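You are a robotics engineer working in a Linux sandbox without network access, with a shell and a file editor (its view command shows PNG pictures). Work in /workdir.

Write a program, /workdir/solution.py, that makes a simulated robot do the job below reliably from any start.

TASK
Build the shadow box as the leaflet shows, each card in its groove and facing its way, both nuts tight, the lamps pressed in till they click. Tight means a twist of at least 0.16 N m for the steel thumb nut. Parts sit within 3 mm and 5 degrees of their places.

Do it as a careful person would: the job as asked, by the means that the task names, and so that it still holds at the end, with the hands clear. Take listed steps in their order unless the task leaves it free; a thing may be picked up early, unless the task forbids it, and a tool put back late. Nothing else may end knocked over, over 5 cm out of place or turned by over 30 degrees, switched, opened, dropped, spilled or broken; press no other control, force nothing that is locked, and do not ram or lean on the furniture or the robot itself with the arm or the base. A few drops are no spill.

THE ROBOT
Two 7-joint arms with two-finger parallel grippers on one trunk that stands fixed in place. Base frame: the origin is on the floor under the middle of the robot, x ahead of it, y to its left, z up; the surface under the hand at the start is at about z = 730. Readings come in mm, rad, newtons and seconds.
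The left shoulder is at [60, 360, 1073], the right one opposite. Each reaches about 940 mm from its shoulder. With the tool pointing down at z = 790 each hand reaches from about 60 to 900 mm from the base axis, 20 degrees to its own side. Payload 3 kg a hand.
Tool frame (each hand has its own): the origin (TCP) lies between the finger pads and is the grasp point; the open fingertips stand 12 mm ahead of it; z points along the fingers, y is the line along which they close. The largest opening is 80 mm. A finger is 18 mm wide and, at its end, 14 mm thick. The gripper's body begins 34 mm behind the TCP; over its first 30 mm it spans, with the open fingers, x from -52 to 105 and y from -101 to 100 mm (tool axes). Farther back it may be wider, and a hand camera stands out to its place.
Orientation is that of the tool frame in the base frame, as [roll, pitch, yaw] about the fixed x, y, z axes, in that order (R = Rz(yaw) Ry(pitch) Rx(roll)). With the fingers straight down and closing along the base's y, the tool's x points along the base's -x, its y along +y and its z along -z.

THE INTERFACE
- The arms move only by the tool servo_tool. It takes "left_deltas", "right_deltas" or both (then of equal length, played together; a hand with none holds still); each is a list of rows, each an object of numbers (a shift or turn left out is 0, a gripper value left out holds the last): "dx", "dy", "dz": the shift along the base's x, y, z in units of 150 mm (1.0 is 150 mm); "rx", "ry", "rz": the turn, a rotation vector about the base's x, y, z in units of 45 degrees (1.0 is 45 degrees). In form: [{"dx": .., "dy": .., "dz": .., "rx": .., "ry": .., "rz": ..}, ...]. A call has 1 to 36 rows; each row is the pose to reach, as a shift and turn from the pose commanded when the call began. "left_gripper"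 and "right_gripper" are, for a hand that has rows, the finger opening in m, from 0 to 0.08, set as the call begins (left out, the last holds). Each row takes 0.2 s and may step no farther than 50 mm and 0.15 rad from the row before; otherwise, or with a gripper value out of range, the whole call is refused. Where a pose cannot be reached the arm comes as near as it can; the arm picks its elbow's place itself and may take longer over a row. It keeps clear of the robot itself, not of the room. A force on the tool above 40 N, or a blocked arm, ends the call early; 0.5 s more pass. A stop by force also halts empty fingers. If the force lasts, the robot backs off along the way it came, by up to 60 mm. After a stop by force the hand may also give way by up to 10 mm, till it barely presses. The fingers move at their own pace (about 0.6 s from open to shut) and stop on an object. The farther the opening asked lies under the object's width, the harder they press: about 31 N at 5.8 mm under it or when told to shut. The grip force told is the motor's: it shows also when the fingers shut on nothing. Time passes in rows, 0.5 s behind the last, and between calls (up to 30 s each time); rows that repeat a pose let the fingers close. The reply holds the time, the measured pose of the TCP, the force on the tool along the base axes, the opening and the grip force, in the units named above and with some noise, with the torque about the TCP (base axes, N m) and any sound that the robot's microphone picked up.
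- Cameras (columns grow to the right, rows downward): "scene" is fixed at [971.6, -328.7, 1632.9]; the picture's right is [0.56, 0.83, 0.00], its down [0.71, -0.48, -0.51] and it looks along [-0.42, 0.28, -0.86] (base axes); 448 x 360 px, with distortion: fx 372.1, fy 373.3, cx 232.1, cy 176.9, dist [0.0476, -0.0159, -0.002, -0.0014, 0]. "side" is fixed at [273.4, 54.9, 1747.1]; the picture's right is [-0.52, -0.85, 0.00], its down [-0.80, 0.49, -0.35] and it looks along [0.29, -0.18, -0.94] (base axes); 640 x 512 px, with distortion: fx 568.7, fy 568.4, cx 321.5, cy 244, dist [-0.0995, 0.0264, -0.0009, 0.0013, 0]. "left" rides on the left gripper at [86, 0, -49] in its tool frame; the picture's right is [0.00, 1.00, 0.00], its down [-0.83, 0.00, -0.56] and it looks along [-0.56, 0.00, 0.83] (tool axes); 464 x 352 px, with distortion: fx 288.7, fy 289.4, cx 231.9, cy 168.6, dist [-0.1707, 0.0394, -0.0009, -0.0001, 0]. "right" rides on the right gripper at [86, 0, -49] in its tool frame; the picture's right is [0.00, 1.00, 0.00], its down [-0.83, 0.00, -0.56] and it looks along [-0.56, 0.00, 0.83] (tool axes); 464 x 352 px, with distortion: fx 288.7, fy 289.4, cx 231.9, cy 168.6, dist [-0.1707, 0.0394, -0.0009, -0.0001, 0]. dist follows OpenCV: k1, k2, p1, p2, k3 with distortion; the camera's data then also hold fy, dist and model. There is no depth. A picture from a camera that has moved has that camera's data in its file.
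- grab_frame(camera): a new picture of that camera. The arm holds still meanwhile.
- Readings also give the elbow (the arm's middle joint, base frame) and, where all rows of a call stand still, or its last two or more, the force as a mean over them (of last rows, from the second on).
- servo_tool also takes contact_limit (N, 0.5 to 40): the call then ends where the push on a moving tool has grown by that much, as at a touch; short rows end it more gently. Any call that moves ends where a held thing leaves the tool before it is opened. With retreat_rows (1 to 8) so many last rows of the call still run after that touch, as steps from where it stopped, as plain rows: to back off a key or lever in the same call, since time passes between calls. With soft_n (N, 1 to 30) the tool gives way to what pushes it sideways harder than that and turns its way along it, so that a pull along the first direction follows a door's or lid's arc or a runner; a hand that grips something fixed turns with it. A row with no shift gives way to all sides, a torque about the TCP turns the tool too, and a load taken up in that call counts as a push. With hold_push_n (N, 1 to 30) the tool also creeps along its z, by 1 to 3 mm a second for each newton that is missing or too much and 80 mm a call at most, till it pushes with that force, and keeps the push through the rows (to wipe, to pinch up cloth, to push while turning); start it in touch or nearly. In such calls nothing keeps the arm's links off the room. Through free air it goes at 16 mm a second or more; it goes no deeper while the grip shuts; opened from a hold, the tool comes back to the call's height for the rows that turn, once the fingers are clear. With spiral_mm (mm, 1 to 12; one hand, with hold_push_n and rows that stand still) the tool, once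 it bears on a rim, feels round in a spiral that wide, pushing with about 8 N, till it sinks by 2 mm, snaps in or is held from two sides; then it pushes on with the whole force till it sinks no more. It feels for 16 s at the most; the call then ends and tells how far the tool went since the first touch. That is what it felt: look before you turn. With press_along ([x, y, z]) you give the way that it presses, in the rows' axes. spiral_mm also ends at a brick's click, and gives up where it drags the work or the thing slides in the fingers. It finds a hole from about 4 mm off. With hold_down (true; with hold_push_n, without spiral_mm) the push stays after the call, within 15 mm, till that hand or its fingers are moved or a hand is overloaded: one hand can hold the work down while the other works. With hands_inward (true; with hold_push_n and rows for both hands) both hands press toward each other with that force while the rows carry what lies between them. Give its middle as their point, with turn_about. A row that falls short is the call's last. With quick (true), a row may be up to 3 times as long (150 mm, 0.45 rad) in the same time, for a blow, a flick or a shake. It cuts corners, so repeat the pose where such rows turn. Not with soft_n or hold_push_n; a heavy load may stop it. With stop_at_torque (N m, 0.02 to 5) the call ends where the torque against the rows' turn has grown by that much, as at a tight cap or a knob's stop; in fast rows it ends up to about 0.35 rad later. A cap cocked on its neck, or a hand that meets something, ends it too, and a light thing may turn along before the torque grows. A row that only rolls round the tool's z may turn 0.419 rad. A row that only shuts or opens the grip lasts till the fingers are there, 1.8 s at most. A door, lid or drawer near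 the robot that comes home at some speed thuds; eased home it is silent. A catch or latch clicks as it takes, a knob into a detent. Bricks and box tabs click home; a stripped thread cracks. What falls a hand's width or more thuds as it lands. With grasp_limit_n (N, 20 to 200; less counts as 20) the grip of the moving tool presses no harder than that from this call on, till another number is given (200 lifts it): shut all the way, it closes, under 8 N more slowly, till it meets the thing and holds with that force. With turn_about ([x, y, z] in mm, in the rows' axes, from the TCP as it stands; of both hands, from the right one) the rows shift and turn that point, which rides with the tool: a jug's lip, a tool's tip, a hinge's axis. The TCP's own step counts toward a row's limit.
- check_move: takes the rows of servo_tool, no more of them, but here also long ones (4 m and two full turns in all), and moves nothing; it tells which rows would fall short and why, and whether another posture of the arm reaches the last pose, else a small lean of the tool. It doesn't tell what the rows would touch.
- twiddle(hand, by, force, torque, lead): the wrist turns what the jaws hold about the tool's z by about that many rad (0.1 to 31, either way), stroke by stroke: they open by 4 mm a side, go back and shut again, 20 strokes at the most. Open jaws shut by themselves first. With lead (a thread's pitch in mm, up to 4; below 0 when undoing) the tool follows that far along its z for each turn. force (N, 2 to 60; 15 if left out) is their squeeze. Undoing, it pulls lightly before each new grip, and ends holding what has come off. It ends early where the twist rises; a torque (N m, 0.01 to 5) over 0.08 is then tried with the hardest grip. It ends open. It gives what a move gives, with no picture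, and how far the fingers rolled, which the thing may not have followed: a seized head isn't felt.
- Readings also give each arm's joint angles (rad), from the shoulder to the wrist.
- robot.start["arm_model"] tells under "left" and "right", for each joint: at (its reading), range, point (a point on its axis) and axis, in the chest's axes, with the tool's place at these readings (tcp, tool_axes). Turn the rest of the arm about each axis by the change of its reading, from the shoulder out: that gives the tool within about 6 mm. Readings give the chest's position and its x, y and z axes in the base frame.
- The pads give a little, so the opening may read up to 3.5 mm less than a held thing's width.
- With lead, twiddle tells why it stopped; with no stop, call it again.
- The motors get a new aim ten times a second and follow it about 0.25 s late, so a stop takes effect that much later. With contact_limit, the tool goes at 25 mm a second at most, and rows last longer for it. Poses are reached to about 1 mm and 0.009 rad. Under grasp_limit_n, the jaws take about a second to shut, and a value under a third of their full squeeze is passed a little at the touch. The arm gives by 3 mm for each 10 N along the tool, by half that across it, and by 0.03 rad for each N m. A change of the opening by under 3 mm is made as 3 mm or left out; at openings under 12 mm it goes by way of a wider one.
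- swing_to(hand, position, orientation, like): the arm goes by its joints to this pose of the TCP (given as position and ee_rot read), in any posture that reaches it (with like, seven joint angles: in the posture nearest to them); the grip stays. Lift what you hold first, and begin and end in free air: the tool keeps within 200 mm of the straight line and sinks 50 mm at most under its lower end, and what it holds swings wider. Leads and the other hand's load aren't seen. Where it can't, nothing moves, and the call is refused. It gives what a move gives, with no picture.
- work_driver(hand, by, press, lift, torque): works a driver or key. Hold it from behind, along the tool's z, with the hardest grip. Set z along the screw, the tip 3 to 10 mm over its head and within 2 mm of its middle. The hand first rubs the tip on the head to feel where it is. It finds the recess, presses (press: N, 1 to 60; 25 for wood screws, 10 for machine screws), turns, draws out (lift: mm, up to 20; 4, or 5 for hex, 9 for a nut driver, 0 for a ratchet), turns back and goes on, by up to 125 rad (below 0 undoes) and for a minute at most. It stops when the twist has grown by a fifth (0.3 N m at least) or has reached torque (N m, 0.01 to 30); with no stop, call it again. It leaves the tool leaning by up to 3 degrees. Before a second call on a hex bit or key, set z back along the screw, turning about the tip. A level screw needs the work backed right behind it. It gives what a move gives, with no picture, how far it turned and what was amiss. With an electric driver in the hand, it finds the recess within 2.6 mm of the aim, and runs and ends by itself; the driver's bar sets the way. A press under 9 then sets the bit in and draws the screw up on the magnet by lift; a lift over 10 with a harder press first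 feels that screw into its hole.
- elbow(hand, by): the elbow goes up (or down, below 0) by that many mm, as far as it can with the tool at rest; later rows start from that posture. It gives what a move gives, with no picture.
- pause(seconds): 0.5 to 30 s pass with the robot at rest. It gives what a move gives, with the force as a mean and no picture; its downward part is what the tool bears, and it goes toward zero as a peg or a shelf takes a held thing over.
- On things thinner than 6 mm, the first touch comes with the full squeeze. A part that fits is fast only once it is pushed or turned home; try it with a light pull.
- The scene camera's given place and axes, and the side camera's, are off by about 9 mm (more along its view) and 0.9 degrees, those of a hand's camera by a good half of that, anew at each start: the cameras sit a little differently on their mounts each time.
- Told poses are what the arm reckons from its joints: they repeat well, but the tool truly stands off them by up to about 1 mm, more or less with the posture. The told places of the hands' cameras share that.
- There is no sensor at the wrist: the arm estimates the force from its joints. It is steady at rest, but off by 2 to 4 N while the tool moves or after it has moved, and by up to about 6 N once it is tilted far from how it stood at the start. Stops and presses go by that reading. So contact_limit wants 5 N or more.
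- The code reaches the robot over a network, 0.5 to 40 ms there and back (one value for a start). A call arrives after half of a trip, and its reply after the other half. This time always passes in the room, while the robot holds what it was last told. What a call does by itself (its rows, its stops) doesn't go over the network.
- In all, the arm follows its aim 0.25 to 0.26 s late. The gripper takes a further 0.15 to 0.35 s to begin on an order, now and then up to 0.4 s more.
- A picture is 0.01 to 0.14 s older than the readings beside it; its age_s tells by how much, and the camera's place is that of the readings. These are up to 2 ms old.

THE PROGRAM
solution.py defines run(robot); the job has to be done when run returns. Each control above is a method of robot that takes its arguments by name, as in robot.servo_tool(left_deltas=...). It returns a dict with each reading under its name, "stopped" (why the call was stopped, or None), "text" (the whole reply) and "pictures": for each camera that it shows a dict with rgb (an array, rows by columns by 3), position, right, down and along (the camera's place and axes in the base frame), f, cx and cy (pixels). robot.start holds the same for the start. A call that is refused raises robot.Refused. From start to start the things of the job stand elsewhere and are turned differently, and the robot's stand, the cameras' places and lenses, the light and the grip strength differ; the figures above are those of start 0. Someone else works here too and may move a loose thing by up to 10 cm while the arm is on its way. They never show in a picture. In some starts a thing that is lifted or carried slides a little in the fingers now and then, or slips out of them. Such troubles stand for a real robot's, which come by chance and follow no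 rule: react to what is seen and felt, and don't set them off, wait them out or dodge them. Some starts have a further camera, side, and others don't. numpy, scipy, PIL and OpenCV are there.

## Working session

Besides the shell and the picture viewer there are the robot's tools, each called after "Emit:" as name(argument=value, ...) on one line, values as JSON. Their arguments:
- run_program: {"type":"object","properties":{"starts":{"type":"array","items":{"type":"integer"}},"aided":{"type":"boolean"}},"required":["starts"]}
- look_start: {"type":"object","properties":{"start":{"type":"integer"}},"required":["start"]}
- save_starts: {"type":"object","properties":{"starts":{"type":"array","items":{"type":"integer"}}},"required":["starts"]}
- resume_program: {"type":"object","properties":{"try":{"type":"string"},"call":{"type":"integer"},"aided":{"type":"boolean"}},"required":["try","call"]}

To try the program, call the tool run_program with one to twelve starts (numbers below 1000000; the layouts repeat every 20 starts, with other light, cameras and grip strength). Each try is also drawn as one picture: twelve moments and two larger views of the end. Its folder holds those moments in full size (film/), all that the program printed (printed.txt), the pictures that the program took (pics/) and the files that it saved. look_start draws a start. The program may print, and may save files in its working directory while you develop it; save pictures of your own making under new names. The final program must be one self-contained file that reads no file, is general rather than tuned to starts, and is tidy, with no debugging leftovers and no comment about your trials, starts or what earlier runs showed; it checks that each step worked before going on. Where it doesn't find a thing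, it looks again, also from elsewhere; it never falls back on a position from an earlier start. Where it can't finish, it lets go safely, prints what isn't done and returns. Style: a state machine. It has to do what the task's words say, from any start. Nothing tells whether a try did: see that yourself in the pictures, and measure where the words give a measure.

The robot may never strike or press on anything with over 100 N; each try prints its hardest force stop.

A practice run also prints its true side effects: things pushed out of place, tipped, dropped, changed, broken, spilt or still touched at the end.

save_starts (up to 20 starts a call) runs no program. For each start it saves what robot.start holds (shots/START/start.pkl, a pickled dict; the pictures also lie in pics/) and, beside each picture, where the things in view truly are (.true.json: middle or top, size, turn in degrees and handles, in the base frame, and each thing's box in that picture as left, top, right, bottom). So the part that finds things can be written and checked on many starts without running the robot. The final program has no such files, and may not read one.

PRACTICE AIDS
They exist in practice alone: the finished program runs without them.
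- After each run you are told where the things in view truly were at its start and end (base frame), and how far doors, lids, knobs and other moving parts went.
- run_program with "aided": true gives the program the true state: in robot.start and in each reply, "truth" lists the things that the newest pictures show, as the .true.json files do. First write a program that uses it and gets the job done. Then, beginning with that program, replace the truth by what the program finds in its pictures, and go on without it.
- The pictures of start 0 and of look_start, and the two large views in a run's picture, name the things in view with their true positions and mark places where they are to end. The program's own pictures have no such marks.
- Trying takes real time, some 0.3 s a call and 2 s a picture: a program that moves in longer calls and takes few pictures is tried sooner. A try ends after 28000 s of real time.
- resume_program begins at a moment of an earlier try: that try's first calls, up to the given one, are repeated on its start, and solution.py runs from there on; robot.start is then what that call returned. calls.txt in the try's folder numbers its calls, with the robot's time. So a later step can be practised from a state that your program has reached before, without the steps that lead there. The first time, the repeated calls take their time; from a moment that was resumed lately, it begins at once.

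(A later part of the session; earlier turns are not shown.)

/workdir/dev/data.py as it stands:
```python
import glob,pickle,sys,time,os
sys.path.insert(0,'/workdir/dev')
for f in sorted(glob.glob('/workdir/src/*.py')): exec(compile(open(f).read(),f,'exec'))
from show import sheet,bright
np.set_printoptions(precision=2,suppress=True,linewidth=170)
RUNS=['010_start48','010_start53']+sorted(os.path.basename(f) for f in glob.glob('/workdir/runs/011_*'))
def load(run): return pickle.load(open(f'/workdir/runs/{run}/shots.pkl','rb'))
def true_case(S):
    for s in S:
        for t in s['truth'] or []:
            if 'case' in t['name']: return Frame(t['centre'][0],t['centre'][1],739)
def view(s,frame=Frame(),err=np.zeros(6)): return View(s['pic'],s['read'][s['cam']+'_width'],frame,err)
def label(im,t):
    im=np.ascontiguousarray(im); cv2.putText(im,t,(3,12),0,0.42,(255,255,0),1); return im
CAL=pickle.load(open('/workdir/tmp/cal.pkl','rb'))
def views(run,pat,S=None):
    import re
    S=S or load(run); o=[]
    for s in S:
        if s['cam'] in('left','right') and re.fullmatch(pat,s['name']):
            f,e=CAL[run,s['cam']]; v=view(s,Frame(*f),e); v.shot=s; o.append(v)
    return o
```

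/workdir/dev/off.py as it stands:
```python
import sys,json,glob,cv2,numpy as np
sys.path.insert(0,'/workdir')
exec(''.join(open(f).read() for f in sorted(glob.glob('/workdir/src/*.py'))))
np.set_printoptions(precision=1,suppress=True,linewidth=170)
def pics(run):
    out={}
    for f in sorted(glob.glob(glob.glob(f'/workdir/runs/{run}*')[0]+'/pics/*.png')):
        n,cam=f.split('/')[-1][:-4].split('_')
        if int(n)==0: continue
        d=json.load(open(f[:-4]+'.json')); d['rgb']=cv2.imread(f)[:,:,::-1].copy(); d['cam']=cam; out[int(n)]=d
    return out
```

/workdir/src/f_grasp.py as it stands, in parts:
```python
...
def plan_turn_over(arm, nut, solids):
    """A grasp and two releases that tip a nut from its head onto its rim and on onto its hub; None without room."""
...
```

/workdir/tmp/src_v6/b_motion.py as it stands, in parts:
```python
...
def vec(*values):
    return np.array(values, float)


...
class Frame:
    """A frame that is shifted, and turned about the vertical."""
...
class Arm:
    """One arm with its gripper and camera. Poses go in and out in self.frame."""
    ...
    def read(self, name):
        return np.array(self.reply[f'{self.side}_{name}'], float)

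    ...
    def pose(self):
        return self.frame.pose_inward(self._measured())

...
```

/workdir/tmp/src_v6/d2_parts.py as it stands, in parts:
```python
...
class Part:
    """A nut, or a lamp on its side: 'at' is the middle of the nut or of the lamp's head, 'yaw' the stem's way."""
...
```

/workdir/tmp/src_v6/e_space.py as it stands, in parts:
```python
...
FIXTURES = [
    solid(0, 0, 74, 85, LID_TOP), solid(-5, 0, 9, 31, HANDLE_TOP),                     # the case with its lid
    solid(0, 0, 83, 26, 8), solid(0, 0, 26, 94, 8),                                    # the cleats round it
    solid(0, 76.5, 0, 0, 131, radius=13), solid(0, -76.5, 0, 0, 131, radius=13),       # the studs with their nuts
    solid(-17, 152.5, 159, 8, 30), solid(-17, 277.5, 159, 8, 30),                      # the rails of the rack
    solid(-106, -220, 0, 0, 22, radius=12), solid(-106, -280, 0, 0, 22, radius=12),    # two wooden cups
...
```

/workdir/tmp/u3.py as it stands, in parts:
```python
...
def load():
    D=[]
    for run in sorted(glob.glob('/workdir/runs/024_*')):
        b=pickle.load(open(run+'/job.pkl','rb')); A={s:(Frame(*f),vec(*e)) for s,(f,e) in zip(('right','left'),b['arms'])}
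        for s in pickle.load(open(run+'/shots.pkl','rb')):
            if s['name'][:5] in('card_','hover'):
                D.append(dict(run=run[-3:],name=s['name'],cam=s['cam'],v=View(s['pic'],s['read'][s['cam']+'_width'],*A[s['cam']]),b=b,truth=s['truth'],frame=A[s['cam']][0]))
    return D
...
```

Emit:
run_program(starts=[101,102,103,104,106,107,108,109,110,112,114,119], aided=true)

```text
start 101: the program ran to its end; ended at 190 s after 125 calls; force stops 0; side effects: none; picture: runs/033_start101/film.png
truly, at the start (base frame, mm): clear pane middle [525.0, 160.0, 789.0], turned -90.0 degrees; white scene card middle [417.0, 160.0, 789.0], turned -90.0 degrees; red scene card middle [345.0, 160.0, 789.0], turned -90.0 degrees; green scene card middle [561.0, 160.0, 789.0], turned -90.0 degrees; teal scene card middle [453.0, 160.0, 789.0], turned -90.0 degrees; grey scene card middle [381.0, 160.0, 789.0], turned -90.0 degrees; gold scene card middle [489.0, 160.0, 789.0], turned -90.0 degrees; blue scene card middle [597.0, 160.0, 789.0], turned -90.0 degrees; shadow box lid middle [548.0, -270.0, 751.0], turned -90.0 degrees; steel thumb nut middle [324.0, -285.0, 745.0], turned -98.0 degrees; push-in lamp middle [369.0, -158.0, 750.0], turned -9.0 degrees; steel thumb nut middle [379.0, -59.0, 745.0], turned 3.0 degrees; push-in lamp middle [367.0, -303.0, 750.0], turned -24.0 degrees; shadow box case middle [488.0, -55.0, 803.0], turned -90.0 degrees; shadow box leaflet middle [756.0, -55.0, 872.0], turned -90.0 degrees; orange peg stamp middle [654.0, -412.0, 758.0], turned -90.0 degrees
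truly, at the end (base frame, mm): clear pane middle [499.0, 163.0, 774.0], turned -179.0 degrees; white scene card middle [417.0, 160.0, 789.0], turned -90.0 degrees; red scene card middle [345.0, 160.0, 789.0], turned -90.0 degrees; green scene card middle [560.0, 160.0, 789.0], turned -90.0 degrees; teal scene card middle [452.0, 160.0, 789.0], turned -90.0 degrees; grey scene card middle [381.0, 160.0, 789.0], turned -90.0 degrees; gold scene card middle [490.0, 160.0, 789.0], turned -90.0 degrees; blue scene card middle [566.0, 103.0, 818.0], turned -90.0 degrees; shadow box lid middle [548.0, -270.0, 751.0], turned -90.0 degrees; steel thumb nut middle [324.0, -285.0, 745.0], turned -98.0 degrees; push-in lamp middle [369.0, -158.0, 750.0], turned -9.0 degrees; steel thumb nut middle [379.0, -59.0, 745.0], turned 3.0 degrees; push-in lamp middle [367.0, -303.0, 750.0], turned -24.0 degrees; shadow box case middle [488.0, -55.0, 803.0], turned -90.0 degrees; shadow box project board middle [577.0, -55.0, 749.0], turned -90.0 degrees; shadow box leaflet middle [756.0, -55.0, 872.0], turned -90.0 degrees
NUT IndexError('list index out of range')
DROP pane right 0.71 slot 37.0 groove -63.0 [([11.0, 218.0, 35.0], {'size': [136.0, 2.0, 100.0], 'yaw': -179.0, 'tilt': 87, 'foot_top_z': [739.0, 808.0]})]
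HEARD 105 162.1 thud
DROP blue card right 0.03 slot 109.0 groove 35.0 [([77.0, 158.0, 79.0], {'size': [136.0, 2.0, 100.0], 'yaw': -90.0, 'tilt': 14, 'foot_top_z': [769.0, 867.0]})]

start 102: the program ran to its end; ended at 216 s after 144 calls; force stops 0; side effects: sb pane on the floor; picture: runs/033_start102/film.png
truly, at the start (base frame, mm): clear pane middle [475.0, 210.0, 789.0], turned -90.0 degrees; white scene card middle [367.0, 210.0, 789.0], turned -90.0 degrees; red scene card middle [295.0, 210.0, 789.0], turned -90.0 degrees; green scene card middle [511.0, 210.0, 789.0], turned -90.0 degrees; teal scene card middle [403.0, 210.0, 789.0], turned -90.0 degrees; grey scene card middle [331.0, 210.0, 789.0], turned -90.0 degrees; gold scene card middle [439.0, 210.0, 789.0], turned -90.0 degrees; blue scene card middle [547.0, 210.0, 789.0], turned -90.0 degrees; shadow box lid middle [498.0, -220.0, 751.0], turned -90.0 degrees; steel thumb nut middle [274.0, -210.0, 745.0], turned 167.0 degrees; push-in lamp middle [283.0, -290.0, 750.0], turned -139.0 degrees; steel thumb nut middle [268.0, 63.0, 745.0], turned 30.0 degrees; push-in lamp middle [355.0, -266.0, 750.0], turned 134.0 degrees; orange peg stamp middle [604.0, -362.0, 758.0], turned -90.0 degrees; green peg stamp middle [604.0, -415.0, 758.0], turned -90.0 degrees; shadow box leaflet middle [706.0, -5.0, 872.0], turned -90.0 degrees
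truly, at the end (base frame, mm): clear pane middle [440.0, 39.0, 1.0], turned -144.0 degrees; white scene card middle [367.0, 210.0, 789.0], turned -90.0 degrees; red scene card middle [295.0, 210.0, 789.0], turned -90.0 degrees; green scene card middle [510.0, 210.0, 789.0], turned -90.0 degrees; teal scene card middle [403.0, 210.0, 789.0], turned -90.0 degrees; grey scene card middle [332.0, 210.0, 789.0], turned -90.0 degrees; gold scene card middle [439.0, 210.0, 789.0], turned -90.0 degrees; blue scene card middle [519.0, 189.0, 808.0], turned -96.0 degrees; shadow box lid middle [498.0, -220.0, 751.0], turned -90.0 degrees; steel thumb nut middle [274.0, -210.0, 745.0], turned 167.0 degrees; push-in lamp middle [282.0, -288.0, 750.0], turned 135.0 degrees; steel thumb nut middle [379.0, -200.0, 745.0], turned 64.0 degrees; push-in lamp middle [357.0, -264.0, 750.0], turned 47.0 degrees; shadow box case middle [438.0, -5.0, 803.0], turned -90.0 degrees; shadow box project board middle [527.0, -5.0, 749.0], turned -90.0 degrees; shadow box leaflet middle [706.0, -5.0, 872.0], turned -90.0 degrees
start [([-170.8, 67.2, 5.6], 0, 30.0)]
  feel True True 12.8
moved [ -59.3 -195.     0. ]
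NUT TypeError('cannot unpack non-iterable NoneType object')
after [([-60.5, -196.1, 5.6], 0, 64.0)]
HEARD 95 145.0 thud
HEARD 96 145.9 thud, thud, thud
DROP pane right 0.82 slot 37.0 groove -63.0 [([1.0, 43.0, -738.0], {'size': [136.0, 2.0, 100.0], 'yaw': -144.0, 'tilt': 90, 'foot_top_z': [0.0, 2.0]})]
HEARD 124 188.8 thud
DROP blue card right 0.23 slot 109.0 groove 35.0 [([80.0, 193.0, 69.0], {'size': [136.0, 2.0, 100.0], 'yaw': -96.0, 'tilt': 27, 'foot_top_z': [738.0, 877.0]})]

start 103: the program ran to its end; ended at 269 s after 158 calls; force stops 0; side effects: none; picture: runs/033_start103/film.png
truly, at the start (base frame, mm): clear pane middle [575.0, 160.0, 789.0], turned -90.0 degrees; white scene card middle [467.0, 160.0, 789.0], turned -90.0 degrees; red scene card middle [395.0, 160.0, 789.0], turned -90.0 degrees; green scene card middle [611.0, 160.0, 789.0], turned -90.0 degrees; teal scene card middle [503.0, 160.0, 789.0], turned -90.0 degrees; grey scene card middle [431.0, 160.0, 789.0], turned -90.0 degrees; gold scene card middle [539.0, 160.0, 789.0], turned -90.0 degrees; blue scene card middle [647.0, 160.0, 789.0], turned -90.0 degrees; shadow box lid middle [598.0, -270.0, 751.0], turned -90.0 degrees; steel thumb nut middle [369.0, -213.0, 745.0], turned 142.0 degrees; push-in lamp middle [485.0, -299.0, 750.0], turned -15.0 degrees; steel thumb nut middle [379.0, -99.0, 745.0], turned -11.0 degrees; push-in lamp middle [471.0, -336.0, 750.0], turned 100.0 degrees; shadow box case middle [538.0, -55.0, 803.0], turned -90.0 degrees; orange peg stamp middle [704.0, -412.0, 758.0], turned -90.0 degrees
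truly, at the end (base frame, mm): clear pane middle [575.0, 160.0, 789.0], turned -90.0 degrees; white scene card middle [467.0, 160.0, 789.0], turned -90.0 degrees; red scene card middle [418.0, 154.0, 804.0], turned -87.0 degrees; green scene card middle [541.0, 191.0, 821.0], turned 114.0 degrees; teal scene card middle [503.0, 160.0, 789.0], turned -90.0 degrees; grey scene card middle [432.0, 160.0, 789.0], turned -90.0 degrees; gold scene card middle [538.0, 160.0, 789.0], turned -90.0 degrees; blue scene card middle [647.0, 160.0, 789.0], turned -90.0 degrees; shadow box lid middle [598.0, -270.0, 751.0], turned -90.0 degrees; steel thumb nut middle [373.0, -276.0, 745.0], turned -110.0 degrees; push-in lamp middle [486.0, -297.0, 750.0], turned 71.0 degrees; steel thumb nut middle [379.0, -99.0, 745.0], turned -11.0 degrees; push-in lamp middle [469.0, -336.0, 750.0], turned -171.0 degrees; shadow box case middle [538.0, -55.0, 803.0], turned -90.0 degrees; shadow box project board middle [627.0, -55.0, 749.0], turned -90.0 degrees; shadow box leaflet middle [806.0, -55.0, 872.0], turned -90.0 degrees
start [([-167.7, -157.4, 7.1], 0, 142.0)]
  feel True True 13.7
turn0 seen [-169.6 -159.7] [([-169.7, -159.4, 7.1], 180, -104.0)]
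  feel True False 2.2
NUT Trouble('the fingers stand 0.0 mm apart on a thing of 25 mm')
after [([-163.7, -220.4, 7.1], 180, -110.0)]
DROP green card right 0.62 slot 73.0 groove -21.0 [([4.0, 247.0, 83.0], {'size': [136.0, 2.0, 100.0], 'yaw': 113.0, 'tilt': 124, 'foot_top_z': [739.0, 904.0]}), ([-19.0, -512.0, 6.0], {'size': [189.0, 229.0, 21.0], 'yaw': -91.0, 'tilt': 0, 'foot_top_z': [734.0, 755.0]})]
HEARD 138 240.6 thud
DROP red card right 0.28 slot -143.0 groove -35.0 [([-119.0, 210.0, 66.0], {'size': [136.0, 2.0, 100.0], 'yaw': -87.0, 'tilt': 25, 'foot_top_z': [738.0, 869.0]})]

start 104: the program ran to its end; ended at 233 s after 146 calls; force stops 0; side effects: none; picture: runs/033_start104/film.png
truly, at the start (base frame, mm): clear pane middle [575.0, 210.0, 789.0], turned -90.0 degrees; white scene card middle [467.0, 210.0, 789.0], turned -90.0 degrees; red scene card middle [395.0, 210.0, 789.0], turned -90.0 degrees; green scene card middle [611.0, 210.0, 789.0], turned -90.0 degrees; teal scene card middle [503.0, 210.0, 789.0], turned -90.0 degrees; grey scene card middle [431.0, 210.0, 789.0], turned -90.0 degrees; gold scene card middle [539.0, 210.0, 789.0], turned -90.0 degrees; blue scene card middle [647.0, 210.0, 789.0], turned -90.0 degrees; shadow box lid middle [598.0, -220.0, 751.0], turned -90.0 degrees; steel thumb nut middle [414.0, -45.0, 745.0], turned 57.0 degrees; push-in lamp middle [437.0, 4.0, 750.0], turned 88.0 degrees; steel thumb nut middle [489.0, -191.0, 745.0], turned -130.0 degrees; push-in lamp middle [369.0, -261.0, 750.0], turned 129.0 degrees; shadow box case middle [538.0, -5.0, 803.0], turned -90.0 degrees; shadow box leaflet middle [806.0, -5.0, 872.0], turned -90.0 degrees; shadow box project board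 middle [627.0, -5.0, 749.0], turned -90.0 degrees
truly, at the end (base frame, mm): clear pane middle [575.0, 210.0, 789.0], turned -90.0 degrees; white scene card middle [467.0, 210.0, 789.0], turned -90.0 degrees; red scene card middle [430.0, 152.0, 819.0], turned -89.0 degrees; green scene card middle [478.0, -5.0, 774.0], turned -90.0 degrees; teal scene card middle [503.0, 210.0, 789.0], turned -90.0 degrees; grey scene card middle [432.0, 210.0, 789.0], turned -90.0 degrees; gold scene card middle [539.0, 210.0, 789.0], turned -90.0 degrees; blue scene card middle [647.0, 210.0, 789.0], turned -90.0 degrees; shadow box lid middle [598.0, -220.0, 751.0], turned -90.0 degrees; steel thumb nut middle [414.0, -45.0, 745.0], turned 56.0 degrees; push-in lamp middle [420.0, 5.0, 750.0], turned 179.0 degrees; steel thumb nut middle [478.0, -200.0, 745.0], turned -83.0 degrees; push-in lamp middle [370.0, -260.0, 750.0], turned 41.0 degrees; shadow box case middle [538.0, -5.0, 803.0], turned -90.0 degrees; shadow box project board middle [627.0, -5.0, 749.0], turned -90.0 degrees; shadow box leaflet middle [806.0, -5.0, 872.0], turned -90.0 degrees
start [([-49.1, -185.8, 6.0], 0, -130.0)]
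  feel True True 13.3
moved [ -59.8 -196.     0. ]
NUT TypeError('cannot unpack non-iterable NoneType object')
after [([-60.1, -194.8, 6.0], 0, -83.0)]
DROP green card left 0.76 slot 73.0 groove -21.0 [([-60.0, 1.0, 35.0], {'size': [136.0, 2.0, 100.0], 'yaw': -90.0, 'tilt': 90, 'foot_top_z': [749.0, 799.0]}), ([-21.0, -512.0, 5.0], {'size': [189.0, 229.0, 21.0], 'yaw': -91.0, 'tilt': 0, 'foot_top_z': [734.0, 755.0]})]
HEARD 125 201.6 thud
DROP red card left 0.33 slot -143.0 groove -35.0 [([-108.0, 158.0, 80.0], {'size': [136.0, 2.0, 100.0], 'yaw': -89.0, 'tilt': 6, 'foot_top_z': [769.0, 869.0]}), ([165.0, -516.0, 19.0], {'size': [22.0, 22.0, 56.0], 'yaw': -90.0, 'tilt': 0, 'foot_top_z': [730.0, 786.0]})]

start 106: the program ran to its end; ended at 193 s after 124 calls; force stops 0; side effects: none; picture: runs/033_start106/film.png
truly, at the start (base frame, mm): clear pane middle [525.0, 210.0, 789.0], turned -90.0 degrees; white scene card middle [417.0, 210.0, 789.0], turned -90.0 degrees; red scene card middle [345.0, 210.0, 789.0], turned -90.0 degrees; green scene card middle [561.0, 210.0, 789.0], turned -90.0 degrees; teal scene card middle [453.0, 210.0, 789.0], turned -90.0 degrees; grey scene card middle [381.0, 210.0, 789.0], turned -90.0 degrees; gold scene card middle [489.0, 210.0, 789.0], turned -90.0 degrees; blue scene card middle [597.0, 210.0, 789.0], turned -90.0 degrees; shadow box lid middle [548.0, -220.0, 751.0], turned -90.0 degrees; steel thumb nut middle [346.0, -220.0, 745.0], turned -21.0 degrees; push-in lamp middle [380.0, 52.0, 750.0], turned -137.0 degrees; steel thumb nut middle [605.0, -106.0, 745.0], turned 63.0 degrees; push-in lamp middle [428.0, -227.0, 750.0], turned 134.0 degrees; orange peg stamp middle [654.0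, -362.0, 758.0], turned -90.0 degrees; green peg stamp middle [654.0, -415.0, 758.0], turned -90.0 degrees; purple peg stamp middle [654.0, -468.0, 758.0], turned -90.0 degrees
truly, at the end (base frame, mm): clear pane middle [525.0, 210.0, 789.0], turned -90.0 degrees; white scene card middle [417.0, 210.0, 789.0], turned -90.0 degrees; red scene card middle [392.0, 62.0, 798.0], turned -177.0 degrees; green scene card middle [475.0, 6.0, 866.0], turned -88.0 degrees; teal scene card middle [453.0, 210.0, 789.0], turned -90.0 degrees; grey scene card middle [381.0, 210.0, 789.0], turned -90.0 degrees; gold scene card middle [489.0, 210.0, 789.0], turned -90.0 degrees; blue scene card middle [597.0, 210.0, 789.0], turned -90.0 degrees; shadow box lid middle [548.0, -220.0, 751.0], turned -90.0 degrees; steel thumb nut middle [346.0, -220.0, 745.0], turned -21.0 degrees; push-in lamp middle [376.0, 55.0, 750.0], turned 143.0 degrees; steel thumb nut middle [605.0, -106.0, 745.0], turned 63.0 degrees; push-in lamp middle [430.0, -226.0, 750.0], turned 46.0 degrees; shadow box case middle [488.0, -5.0, 803.0], turned -90.0 degrees; shadow box project board middle [577.0, -5.0, 749.0], turned -90.0 degrees; shadow box leaflet middle [756.0, -5.0, 872.0], turned -90.0 degrees
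NUT IndexError('list index out of range')
DROP green card right 0.89 slot 73.0 groove -21.0 [([-12.0, 11.0, 127.0], {'size': [136.0, 2.0, 100.0], 'yaw': -88.0, 'tilt': 40, 'foot_top_z': [785.0, 948.0]}), ([169.0, -409.0, 19.0], {'size': [22.0, 22.0, 56.0], 'yaw': -90.0, 'tilt': 0, 'foot_top_z': [730.0, 786.0]}), ([-17.0, -513.0, 5.0], {'size': [189.0, 229.0, 21.0], 'yaw': -91.0, 'tilt': 0, 'foot_top_z': [734.0, 755.0]})]
DROP red card right 0.58 slot -143.0 groove -35.0 [([-95.0, 67.0, 59.0], {'size': [136.0, 2.0, 100.0], 'yaw': -177.0, 'tilt': 90, 'foot_top_z': [739.0, 858.0]}), ([169.0, -515.0, 19.0], {'size': [22.0, 22.0, 56.0], 'yaw': -90.0, 'tilt': 0, 'foot_top_z': [730.0, 786.0]})]

start 107: the program ran to its end; ended at 228 s after 144 calls; force stops 0; side effects: none; picture: runs/033_start107/film.png
truly, at the start (base frame, mm): clear pane middle [575.0, 210.0, 789.0], turned -90.0 degrees; white scene card middle [467.0, 210.0, 789.0], turned -90.0 degrees; red scene card middle [395.0, 210.0, 789.0], turned -90.0 degrees; green scene card middle [611.0, 210.0, 789.0], turned -90.0 degrees; teal scene card middle [503.0, 210.0, 789.0], turned -90.0 degrees; grey scene card middle [431.0, 210.0, 789.0], turned -90.0 degrees; gold scene card middle [539.0, 210.0, 789.0], turned -90.0 degrees; blue scene card middle [647.0, 210.0, 789.0], turned -90.0 degrees; shadow box lid middle [598.0, -220.0, 751.0], turned -90.0 degrees; steel thumb nut middle [420.0, 25.0, 745.0], turned 174.0 degrees; push-in lamp middle [425.0, -193.0, 750.0], turned -106.0 degrees; steel thumb nut middle [387.0, -257.0, 745.0], turned 58.0 degrees; push-in lamp middle [384.0, -207.0, 750.0], turned -113.0 degrees; shadow box case middle [538.0, -5.0, 803.0], turned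 -90.0 degrees; shadow box project board middle [627.0, -5.0, 749.0], turned -90.0 degrees; shadow box leaflet middle [806.0, -5.0, 872.0], turned -90.0 degrees
truly, at the end (base frame, mm): clear pane middle [575.0, 210.0, 789.0], turned -90.0 degrees; white scene card middle [467.0, 210.0, 789.0], turned -90.0 degrees; red scene card middle [395.0, 210.0, 789.0], turned -90.0 degrees; green scene card middle [611.0, 210.0, 789.0], turned -90.0 degrees; teal scene card middle [525.0, 147.0, 818.0], turned -97.0 degrees; grey scene card middle [532.0, 1.0, 864.0], turned -91.0 degrees; gold scene card middle [540.0, 210.0, 789.0], turned -90.0 degrees; blue scene card middle [647.0, 210.0, 789.0], turned -90.0 degrees; shadow box lid middle [598.0, -220.0, 751.0], turned -90.0 degrees; steel thumb nut middle [420.0, 25.0, 745.0], turned 174.0 degrees; push-in lamp middle [424.0, -193.0, 750.0], turned 165.0 degrees; steel thumb nut middle [476.0, -199.0, 745.0], turned 15.0 degrees; push-in lamp middle [382.0, -206.0, 750.0], turned 158.0 degrees; shadow box case middle [538.0, -5.0, 803.0], turned -90.0 degrees; shadow box project board middle [627.0, -5.0, 749.0], turned -90.0 degrees; shadow box leaflet middle [806.0, -5.0, 872.0], turned -90.0 degrees
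start [([-150.2, -253.7, 6.0], 0, 58.0)]
  feel True True 13.7
moved [ -61.7 -195.     0. ]
NUT TypeError('cannot unpack non-iterable NoneType object')
after [([-61.2, -195.7, 6.0], 0, 15.0)]
DROP grey card right 0.96 slot -107.0 groove 7.0 [([-6.0, 4.0, 125.0], {'size': [136.0, 2.0, 100.0], 'yaw': -90.0, 'tilt': 38, 'foot_top_z': [783.0, 946.0]})]
HEARD 124 202.0 thud
DROP teal card right 0.2 slot -35.0 groove -7.0 [([-12.0, 150.0, 79.0], {'size': [136.0, 2.0, 100.0], 'yaw': -97.0, 'tilt': 15, 'foot_top_z': [769.0, 867.0]})]

start 108: the program ran to its end; ended at 182 s after 117 calls; force stops 1, the hardest at 58 N; side effects: sb grey is still touched; picture: runs/033_start108/film.png
truly, at the start (base frame, mm): clear pane middle [475.0, 310.0, 789.0], turned -90.0 degrees; white scene card middle [367.0, 310.0, 789.0], turned -90.0 degrees; red scene card middle [295.0, 310.0, 789.0], turned -90.0 degrees; green scene card middle [511.0, 310.0, 789.0], turned -90.0 degrees; teal scene card middle [403.0, 310.0, 789.0], turned -90.0 degrees; grey scene card middle [331.0, 310.0, 789.0], turned -90.0 degrees; gold scene card middle [439.0, 310.0, 789.0], turned -90.0 degrees; blue scene card middle [547.0, 310.0, 789.0], turned -90.0 degrees; shadow box lid middle [498.0, -120.0, 751.0], turned -90.0 degrees; steel thumb nut middle [331.0, -9.0, 745.0], turned 174.0 degrees; push-in lamp middle [394.0, -37.0, 750.0], turned -59.0 degrees; steel thumb nut middle [280.0, 99.0, 745.0], turned -169.0 degrees; push-in lamp middle [300.0, -166.0, 750.0], turned 102.0 degrees; shadow box leaflet middle [706.0, 95.0, 872.0], turned -90.0 degrees; shadow box case middle [438.0, 95.0, 803.0], turned -90.0 degrees; shadow box project board middle [527.0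, 95.0, 749.0], turned -90.0 degrees
truly, at the end (base frame, mm): clear pane middle [475.0, 310.0, 789.0], turned -90.0 degrees; white scene card middle [366.0, 310.0, 789.0], turned -90.0 degrees; red scene card middle [295.0, 310.0, 789.0], turned -90.0 degrees; green scene card middle [511.0, 310.0, 789.0], turned -90.0 degrees; teal scene card middle [404.0, 310.0, 789.0], turned -90.0 degrees; grey scene card middle [390.0, 310.0, 813.0], turned 44.0 degrees; gold scene card middle [439.0, 310.0, 789.0], turned -90.0 degrees; blue scene card middle [547.0, 310.0, 789.0], turned -90.0 degrees; shadow box lid middle [498.0, -120.0, 751.0], turned -90.0 degrees; steel thumb nut middle [331.0, -9.0, 745.0], turned 174.0 degrees; push-in lamp middle [393.0, -38.0, 750.0], turned -151.0 degrees; steel thumb nut middle [378.0, -101.0, 745.0], turned -127.0 degrees; push-in lamp middle [298.0, -166.0, 750.0], turned -167.0 degrees; shadow box case middle [438.0, 95.0, 803.0], turned -90.0 degrees; shadow box project board middle [527.0, 95.0, 749.0], turned -90.0 degrees; shadow box leaflet middle [706.0, 95.0, 872.0], turned -90.0 degrees
start [([-157.1, 5.8, 6.1], 0, -169.0)]
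  feel True True 13.8
moved [ -60.5 -196.3    0. ]
NUT TypeError('cannot unpack non-iterable NoneType object')
after [([-59.2, -194.3, 6.1], 0, -127.0)]
DROP grey card right 0.62 slot -107.0 groove 7.0 [([-46.0, 217.0, 74.0], {'size': [136.0, 2.0, 100.0], 'yaw': 43.0, 'tilt': 110, 'foot_top_z': [739.0, 888.0]})]
CARD teal card Trouble('the right arm stopped: stopped in row 8 (right hand): the force on the tool passed its limit at 58 N (the readings are from after the stop); the commanded pose is now the measured one')

start 109: the program ran to its end; ended at 220 s after 143 calls; force stops 0; side effects: none; picture: runs/033_start109/film.png
truly, at the start (base frame, mm): clear pane middle [575.0, 260.0, 789.0], turned -90.0 degrees; white scene card middle [467.0, 260.0, 789.0], turned -90.0 degrees; red scene card middle [395.0, 260.0, 789.0], turned -90.0 degrees; green scene card middle [611.0, 260.0, 789.0], turned -90.0 degrees; teal scene card middle [503.0, 260.0, 789.0], turned -90.0 degrees; grey scene card middle [431.0, 260.0, 789.0], turned -90.0 degrees; gold scene card middle [539.0, 260.0, 789.0], turned -90.0 degrees; blue scene card middle [647.0, 260.0, 789.0], turned -90.0 degrees; shadow box lid middle [580.0, -194.0, 751.0], turned -4.0 degrees; steel thumb nut middle [425.0, -75.0, 745.0], turned -9.0 degrees; push-in lamp middle [369.0, 139.0, 750.0], turned -78.0 degrees; steel thumb nut middle [601.0, -76.0, 745.0], turned 52.0 degrees; push-in lamp middle [380.0, -94.0, 750.0], turned -119.0 degrees; shadow box case middle [538.0, 45.0, 803.0], turned -90.0 degrees; shadow box project board middle [627.0, 45.0, 749.0], turned -90.0 degrees
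truly, at the end (base frame, mm): clear pane middle [575.0, 260.0, 789.0], turned -90.0 degrees; white scene card middle [504.0, 203.0, 808.0], turned -63.0 degrees; red scene card middle [488.0, 55.0, 867.0], turned -94.0 degrees; green scene card middle [611.0, 260.0, 789.0], turned -90.0 degrees; teal scene card middle [504.0, 260.0, 789.0], turned -90.0 degrees; grey scene card middle [431.0, 260.0, 789.0], turned -90.0 degrees; gold scene card middle [540.0, 260.0, 789.0], turned -90.0 degrees; blue scene card middle [647.0, 260.0, 789.0], turned -90.0 degrees; shadow box lid middle [580.0, -194.0, 751.0], turned -4.0 degrees; steel thumb nut middle [458.0, -108.0, 745.0], turned 84.0 degrees; push-in lamp middle [371.0, 140.0, 750.0], turned 10.0 degrees; steel thumb nut middle [601.0, -76.0, 745.0], turned 52.0 degrees; push-in lamp middle [383.0, -160.0, 750.0], turned 177.0 degrees; shadow box case middle [538.0, 45.0, 803.0], turned -90.0 degrees; shadow box project board middle [627.0, 45.0, 749.0], turned -90.0 degrees; shadow box leaflet middle [806.0, 45.0, 872.0], turned -90.0 degrees
start [([-113.0, -121.4, 6.0], 0, -9.0)]
  feel True True 13.2
moved [ -79.5 -153.4    0. ]
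NUT TypeError('cannot unpack non-iterable NoneType object')
after [([-80.0, -154.4, 6.0], 0, 84.0)]
DROP red card right 1.1 slot -143.0 groove -35.0 [([-50.0, 9.0, 128.0], {'size': [136.0, 2.0, 100.0], 'yaw': -94.0, 'tilt': 45, 'foot_top_z': [784.0, 950.0]})]
DROP white card right 0.35 slot -71.0 groove -49.0 [([-34.0, 157.0, 69.0], {'size': [136.0, 2.0, 100.0], 'yaw': -63.0, 'tilt': 39, 'foot_top_z': [764.0, 853.0]})]

start 110: the program ran to its end; ended at 164 s after 101 calls; force stops 0; side effects: none; picture: runs/033_start110/film.png
truly, at the start (base frame, mm): clear pane middle [525.0, 160.0, 789.0], turned -90.0 degrees; white scene card middle [417.0, 160.0, 789.0], turned -90.0 degrees; red scene card middle [345.0, 160.0, 789.0], turned -90.0 degrees; green scene card middle [561.0, 160.0, 789.0], turned -90.0 degrees; teal scene card middle [453.0, 160.0, 789.0], turned -90.0 degrees; grey scene card middle [381.0, 160.0, 789.0], turned -90.0 degrees; gold scene card middle [489.0, 160.0, 789.0], turned -90.0 degrees; blue scene card middle [597.0, 160.0, 789.0], turned -90.0 degrees; shadow box lid middle [545.0, -287.0, 751.0], turned 97.0 degrees; steel thumb nut middle [378.0, -139.0, 745.0], turned 111.0 degrees; push-in lamp middle [416.0, -241.0, 750.0], turned 110.0 degrees; steel thumb nut middle [433.0, -170.0, 745.0], turned 152.0 degrees; push-in lamp middle [353.0, -34.0, 750.0], turned -154.0 degrees; shadow box leaflet middle [756.0, -55.0, 872.0], turned -90.0 degrees; shadow box case middle [488.0, -55.0, 803.0], turned -90.0 degrees; shadow box project board middle [577.0, -55.0, 749.0], turned -90.0 degrees
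truly, at the end (base frame, mm): clear pane middle [525.0, 160.0, 789.0], turned -90.0 degrees; white scene card middle [417.0, 160.0, 789.0], turned -90.0 degrees; red scene card middle [345.0, 160.0, 789.0], turned -90.0 degrees; green scene card middle [561.0, 160.0, 789.0], turned -90.0 degrees; teal scene card middle [453.0, 160.0, 789.0], turned -90.0 degrees; grey scene card middle [381.0, 160.0, 789.0], turned -90.0 degrees; gold scene card middle [508.0, -53.0, 866.0], turned -90.0 degrees; blue scene card middle [597.0, 160.0, 789.0], turned -90.0 degrees; shadow box lid middle [545.0, -287.0, 751.0], turned 97.0 degrees; steel thumb nut middle [378.0, -139.0, 745.0], turned 111.0 degrees; push-in lamp middle [417.0, -241.0, 750.0], turned 20.0 degrees; steel thumb nut middle [433.0, -170.0, 745.0], turned 152.0 degrees; push-in lamp middle [354.0, -36.0, 750.0], turned -65.0 degrees; shadow box case middle [488.0, -55.0, 803.0], turned -90.0 degrees; shadow box project board middle [577.0, -55.0, 749.0], turned -90.0 degrees; shadow box leaflet middle [756.0, -55.0, 872.0], turned -90.0 degrees
NUT IndexError('list index out of range')
DROP gold card right 0.79 slot 1.0 groove 21.0 [([22.0, 0.0, 128.0], {'size': [136.0, 2.0, 100.0], 'yaw': -90.0, 'tilt': 33, 'foot_top_z': [787.0, 945.0]})]
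CARD grey card Trouble('the right arm stopped: stopped in row 3 (right hand): the held thing left the tool; the commanded pose is now the measured one')

start 112: the program ran to its end; ended at 222 s after 144 calls; force stops 0; side effects: none; picture: runs/033_start112/film.png
truly, at the start (base frame, mm): clear pane middle [575.0, 210.0, 789.0], turned -90.0 degrees; white scene card middle [467.0, 210.0, 789.0], turned -90.0 degrees; red scene card middle [395.0, 210.0, 789.0], turned -90.0 degrees; green scene card middle [611.0, 210.0, 789.0], turned -90.0 degrees; teal scene card middle [503.0, 210.0, 789.0], turned -90.0 degrees; grey scene card middle [431.0, 210.0, 789.0], turned -90.0 degrees; gold scene card middle [539.0, 210.0, 789.0], turned -90.0 degrees; blue scene card middle [647.0, 210.0, 789.0], turned -90.0 degrees; shadow box lid middle [598.0, -220.0, 751.0], turned -90.0 degrees; steel thumb nut middle [492.0, -226.0, 745.0], turned -96.0 degrees; push-in lamp middle [374.0, -91.0, 750.0], turned 138.0 degrees; steel thumb nut middle [428.0, -143.0, 745.0], turned 111.0 degrees; push-in lamp middle [369.0, -35.0, 750.0], turned -170.0 degrees; shadow box case middle [538.0, -5.0, 803.0], turned -90.0 degrees; orange peg stamp middle [704.0, -362.0, 758.0], turned -90.0 degrees; shadow box project board middle [627.0, -5.0, 749.0], turned -90.0 degrees
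truly, at the end (base frame, mm): clear pane middle [575.0, 210.0, 789.0], turned -90.0 degrees; white scene card middle [467.0, 210.0, 789.0], turned -90.0 degrees; red scene card middle [395.0, 210.0, 789.0], turned -90.0 degrees; green scene card middle [611.0, 210.0, 789.0], turned -90.0 degrees; teal scene card middle [529.0, 175.0, 811.0], turned -56.0 degrees; grey scene card middle [534.0, 0.0, 869.0], turned -89.0 degrees; gold scene card middle [540.0, 210.0, 789.0], turned -90.0 degrees; blue scene card middle [647.0, 210.0, 789.0], turned -90.0 degrees; shadow box lid middle [598.0, -220.0, 751.0], turned -90.0 degrees; steel thumb nut middle [492.0, -226.0, 745.0], turned -96.0 degrees; push-in lamp middle [373.0, -92.0, 750.0], turned -130.0 degrees; steel thumb nut middle [478.0, -160.0, 745.0], turned 68.0 degrees; push-in lamp middle [370.0, -37.0, 750.0], turned -80.0 degrees; shadow box case middle [538.0, -5.0, 803.0], turned -90.0 degrees; shadow box project board middle [627.0, -5.0, 749.0], turned -90.0 degrees; shadow box leaflet middle [806.0, -5.0, 872.0], turned -90.0 degrees
start [([-110.9, -139.2, 6.3], 0, 111.0)]
  feel True True 13.6
moved [ -59.9 -155.6    0. ]
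NUT TypeError('cannot unpack non-iterable NoneType object')
after [([-60.9, -156.1, 6.3], 0, 68.0)]
DROP grey card right 1.07 slot -107.0 groove 7.0 [([-5.0, 4.0, 130.0], {'size': [136.0, 2.0, 100.0], 'yaw': -89.0, 'tilt': 32, 'foot_top_z': [791.0, 947.0]})]
DROP teal card right 0.42 slot -35.0 groove -7.0 [([-11.0, 179.0, 72.0], {'size': [136.0, 2.0, 100.0], 'yaw': -56.0, 'tilt': 35, 'foot_top_z': [755.0, 867.0]})]

start 114: the program ran to its end; ended at 220 s after 146 calls; force stops 0; side effects: none; picture: runs/033_start114/film.png
truly, at the start (base frame, mm): clear pane middle [525.0, 160.0, 789.0], turned -90.0 degrees; white scene card middle [417.0, 160.0, 789.0], turned -90.0 degrees; red scene card middle [345.0, 160.0, 789.0], turned -90.0 degrees; green scene card middle [561.0, 160.0, 789.0], turned -90.0 degrees; teal scene card middle [453.0, 160.0, 789.0], turned -90.0 degrees; grey scene card middle [381.0, 160.0, 789.0], turned -90.0 degrees; gold scene card middle [489.0, 160.0, 789.0], turned -90.0 degrees; blue scene card middle [597.0, 160.0, 789.0], turned -90.0 degrees; shadow box lid middle [545.0, -298.0, 751.0], turned 91.0 degrees; steel thumb nut middle [429.0, -190.0, 745.0], turned 1.0 degrees; push-in lamp middle [386.0, -111.0, 750.0], turned 61.0 degrees; steel thumb nut middle [319.0, -90.0, 745.0], turned 160.0 degrees; push-in lamp middle [443.0, -349.0, 750.0], turned 97.0 degrees; orange peg stamp middle [654.0, -412.0, 758.0], turned -90.0 degrees; shadow box leaflet middle [756.0, -55.0, 872.0], turned -90.0 degrees; shadow box case middle [488.0, -55.0, 803.0], turned -90.0 degrees
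truly, at the end (base frame, mm): clear pane middle [524.0, 160.0, 789.0], turned -90.0 degrees; white scene card middle [417.0, 160.0, 789.0], turned -90.0 degrees; red scene card middle [345.0, 160.0, 789.0], turned -90.0 degrees; green scene card middle [530.0, 130.0, 811.0], turned -110.0 degrees; teal scene card middle [471.0, 187.0, 803.0], turned 80.0 degrees; grey scene card middle [381.0, 160.0, 789.0], turned -90.0 degrees; gold scene card middle [490.0, 160.0, 789.0], turned -90.0 degrees; blue scene card middle [597.0, 160.0, 789.0], turned -90.0 degrees; shadow box lid middle [545.0, -298.0, 751.0], turned 91.0 degrees; steel thumb nut middle [429.0, -190.0, 745.0], turned 1.0 degrees; push-in lamp middle [385.0, -110.0, 750.0], turned 144.0 degrees; steel thumb nut middle [430.0, -249.0, 745.0], turned 96.0 degrees; push-in lamp middle [441.0, -349.0, 750.0], turned -179.0 degrees; shadow box case middle [488.0, -55.0, 803.0], turned -90.0 degrees; shadow box project board middle [577.0, -55.0, 749.0], turned -90.0 degrees; shadow box leaflet middle [756.0, -55.0, 872.0], turned -90.0 degrees
start [([-170.3, -34.2, 5.5], 0, 160.0)]
  feel True True 13.1
moved [ -57.9 -194.2    0. ]
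NUT TypeError('cannot unpack non-iterable NoneType object')
after [([-59.3, -193.3, 5.5], 0, 96.0)]
DROP teal card right 0.65 slot -35.0 groove -7.0 [([-18.0, 243.0, 64.0], {'size': [136.0, 2.0, 100.0], 'yaw': 80.0, 'tilt': 147, 'foot_top_z': [739.0, 866.0]})]
HEARD 126 194.8 thud
DROP green card right 0.37 slot 73.0 groove -21.0 [([41.0, 186.0, 72.0], {'size': [136.0, 2.0, 100.0], 'yaw': -110.0, 'tilt': 33, 'foot_top_z': [738.0, 884.0]}), ([-21.0, -512.0, 5.0], {'size': [189.0, 229.0, 21.0], 'yaw': -91.0, 'tilt': 0, 'foot_top_z': [734.0, 755.0]})]

start 119: the program ran to its end; ended at 231 s after 147 calls; force stops 0; side effects: none; picture: runs/033_start119/film.png
truly, at the start (base frame, mm): clear pane middle [625.0, 210.0, 789.0], turned -90.0 degrees; white scene card middle [517.0, 210.0, 789.0], turned -90.0 degrees; red scene card middle [445.0, 210.0, 789.0], turned -90.0 degrees; green scene card middle [661.0, 210.0, 789.0], turned -90.0 degrees; teal scene card middle [553.0, 210.0, 789.0], turned -90.0 degrees; grey scene card middle [481.0, 210.0, 789.0], turned -90.0 degrees; gold scene card middle [589.0, 210.0, 789.0], turned -90.0 degrees; blue scene card middle [697.0, 210.0, 789.0], turned -90.0 degrees; shadow box lid middle [648.0, -220.0, 751.0], turned -90.0 degrees; steel thumb nut middle [417.0, 23.0, 745.0], turned 139.0 degrees; push-in lamp middle [447.0, -170.0, 750.0], turned -118.0 degrees; steel thumb nut middle [446.0, -290.0, 745.0], turned 123.0 degrees; push-in lamp middle [464.0, -56.0, 750.0], turned 65.0 degrees; shadow box case middle [588.0, -5.0, 803.0], turned -90.0 degrees; shadow box project board middle [677.0, -5.0, 749.0], turned -90.0 degrees; shadow box leaflet middle [856.0, -5.0, 872.0],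 turned -90.0 degrees
truly, at the end (base frame, mm): clear pane middle [625.0, 210.0, 789.0], turned -90.0 degrees; white scene card middle [537.0, 148.0, 818.0], turned -98.0 degrees; red scene card middle [542.0, 2.0, 864.0], turned -97.0 degrees; green scene card middle [661.0, 210.0, 789.0], turned -90.0 degrees; teal scene card middle [554.0, 210.0, 789.0], turned -90.0 degrees; grey scene card middle [481.0, 210.0, 789.0], turned -90.0 degrees; gold scene card middle [589.0, 210.0, 789.0], turned -90.0 degrees; blue scene card middle [697.0, 210.0, 789.0], turned -90.0 degrees; shadow box lid middle [648.0, -220.0, 751.0], turned -90.0 degrees; steel thumb nut middle [529.0, -199.0, 745.0], turned 175.0 degrees; push-in lamp middle [445.0, -169.0, 750.0], turned 153.0 degrees; steel thumb nut middle [446.0, -290.0, 745.0], turned 123.0 degrees; push-in lamp middle [463.0, -55.0, 750.0], turned 154.0 degrees; shadow box case middle [588.0, -5.0, 803.0], turned -90.0 degrees; shadow box project board middle [677.0, -5.0, 749.0], turned -90.0 degrees; shadow box leaflet middle [856.0, -5.0, 872.0], turned -90.0 degrees
start [([-170.9, 26.2, 6.4], 0, 139.0)]
  feel True True 13.3
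moved [ -58.5 -194.6    0. ]
NUT TypeError('cannot unpack non-iterable NoneType object')
after [([-59.0, -195.8, 6.4], 0, 175.0)]
DROP red card right 1.09 slot -143.0 groove -35.0 [([-46.0, 5.0, 125.0], {'size': [136.0, 2.0, 100.0], 'yaw': -96.0, 'tilt': 40, 'foot_top_z': [783.0, 945.0]})]
HEARD 126 200.3 thud
DROP white card right 0.34 slot -71.0 groove -49.0 [([-51.0, 151.0, 79.0], {'size': [136.0, 2.0, 100.0], 'yaw': -98.0, 'tilt': 14, 'foot_top_z': [767.0, 868.0]})]
```

```bash
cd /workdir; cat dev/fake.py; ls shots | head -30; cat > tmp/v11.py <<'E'
exec(open('/workdir/dev/off.py').read())
import pickle
class R: pass
r=R(); r.start=pickle.load(open('/workdir/shots/0/start.pkl','rb'))
for c in [(638,-55),(438,-5),(538,45),(438,95),(488,-105),(588,95)]:
    arm=Arm(r,'right'); arm.frame=Frame(*c,739,0); print(c)
    for x in (120,80,60,20,-20,-60,-140):
        row=''
        for y in range(-300,-99,40):
            p=plan_turn_over(arm,Part('nut',vec(x,y,0)),FIXTURES); row+=f' {p[0].pose[3]:5.0f}' if p else '     -'
        print(f'{x:5d}',row)
E
time python3 tmp/v11.py
```

```text
exec(open('/workdir/dev/data.py').read())
import json
class Fake:
    def __init__(s,i): s.start=pickle.load(open(f'/workdir/shots/{i}/start.pkl','rb'))
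def layout(i):
    th={}
    for f in glob.glob(f'/workdir/shots/{i}/pics/*.true.json'):
        for t in json.load(open(f))['things']: th[(t['name'],tuple(t['centre']))]=t
    L=list(th.values()); c=[t for t in L if 'case' in t['name']][0]; F=Frame(*c['centre'][:2],739)
    r=Fake(i); A=[Arm(r,'right'),Arm(r,'left')]
    for a in A: a.frame=F
    return F,A,[(k,F.inward(t['centre']),t['yaw']) for t in L for k in('nut','lamp') if k in t['name']]
0
1
10
11
12
13
14
15
16
17
18
19
2
3
4
5
6
7
8
9
(638, -55)
  120      -     -     -     -     -     -
   80      -     -   172     -     -     -
   60      -     -   173     -     -     -
   20      -     -   173     -     -     -
  -20      -     -   159     -     -     -
  -60      -     -     -     -     -     -
 -140      -     -     -   136     -     -
(438, -5)
  120      -     -     -     -     -     -
   80      -     -   166     -     -     -
   60      -     -   167     -     -     -
   20      -     -   169     -     -     -
  -20      -     -     -     -     -     -
  -60      -     -     -     -     -     -
 -140      -     -     -   126     -     -
(538, 45)
  120      -     -     -     -     -     -
   80      -     -   168     -     -     -
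   60      -     -   169     -     -     -
   20      -     -   170     -     -     -
  -20      -     -     -     -     -     -
  -60      -     -     -     -     -     -
 -140      -     -   179   139     -     -
(438, 95)
  120      -     -     -     -     -     -
   80      -     -   162     -     -     -
   60      -     -   163     -     -     -
   20      -     -   166     -     -     -
  -20      -     -     -     -     -     -
  -60      -     -     -     -     -     -
 -140      -     -     -   124     -     -
(488, -105)
  120      -     -     -     -     -     -
   80      -     -   169     -     -     -
   60      -     -     -     -     -     -
   20      -     -     -     -     -     -
  -20      -     -     -     -     -     -
  -60      -     -     -     -     -     -
 -140      -     -     -     -     -     -
(588, 95)
  120      -     -     -     -     -     -
   80      -     -   171     -     -     -
   60      -     -   172     -     -     -
   20      -     -   173     -     -     -
  -20      -     -     -     -     -     -
  -60      -     -     -     -     -     -
 -140      -     -   181   125     -     -
real	0m10.823s
user	0m10.876s
sys	0m0.104s
```

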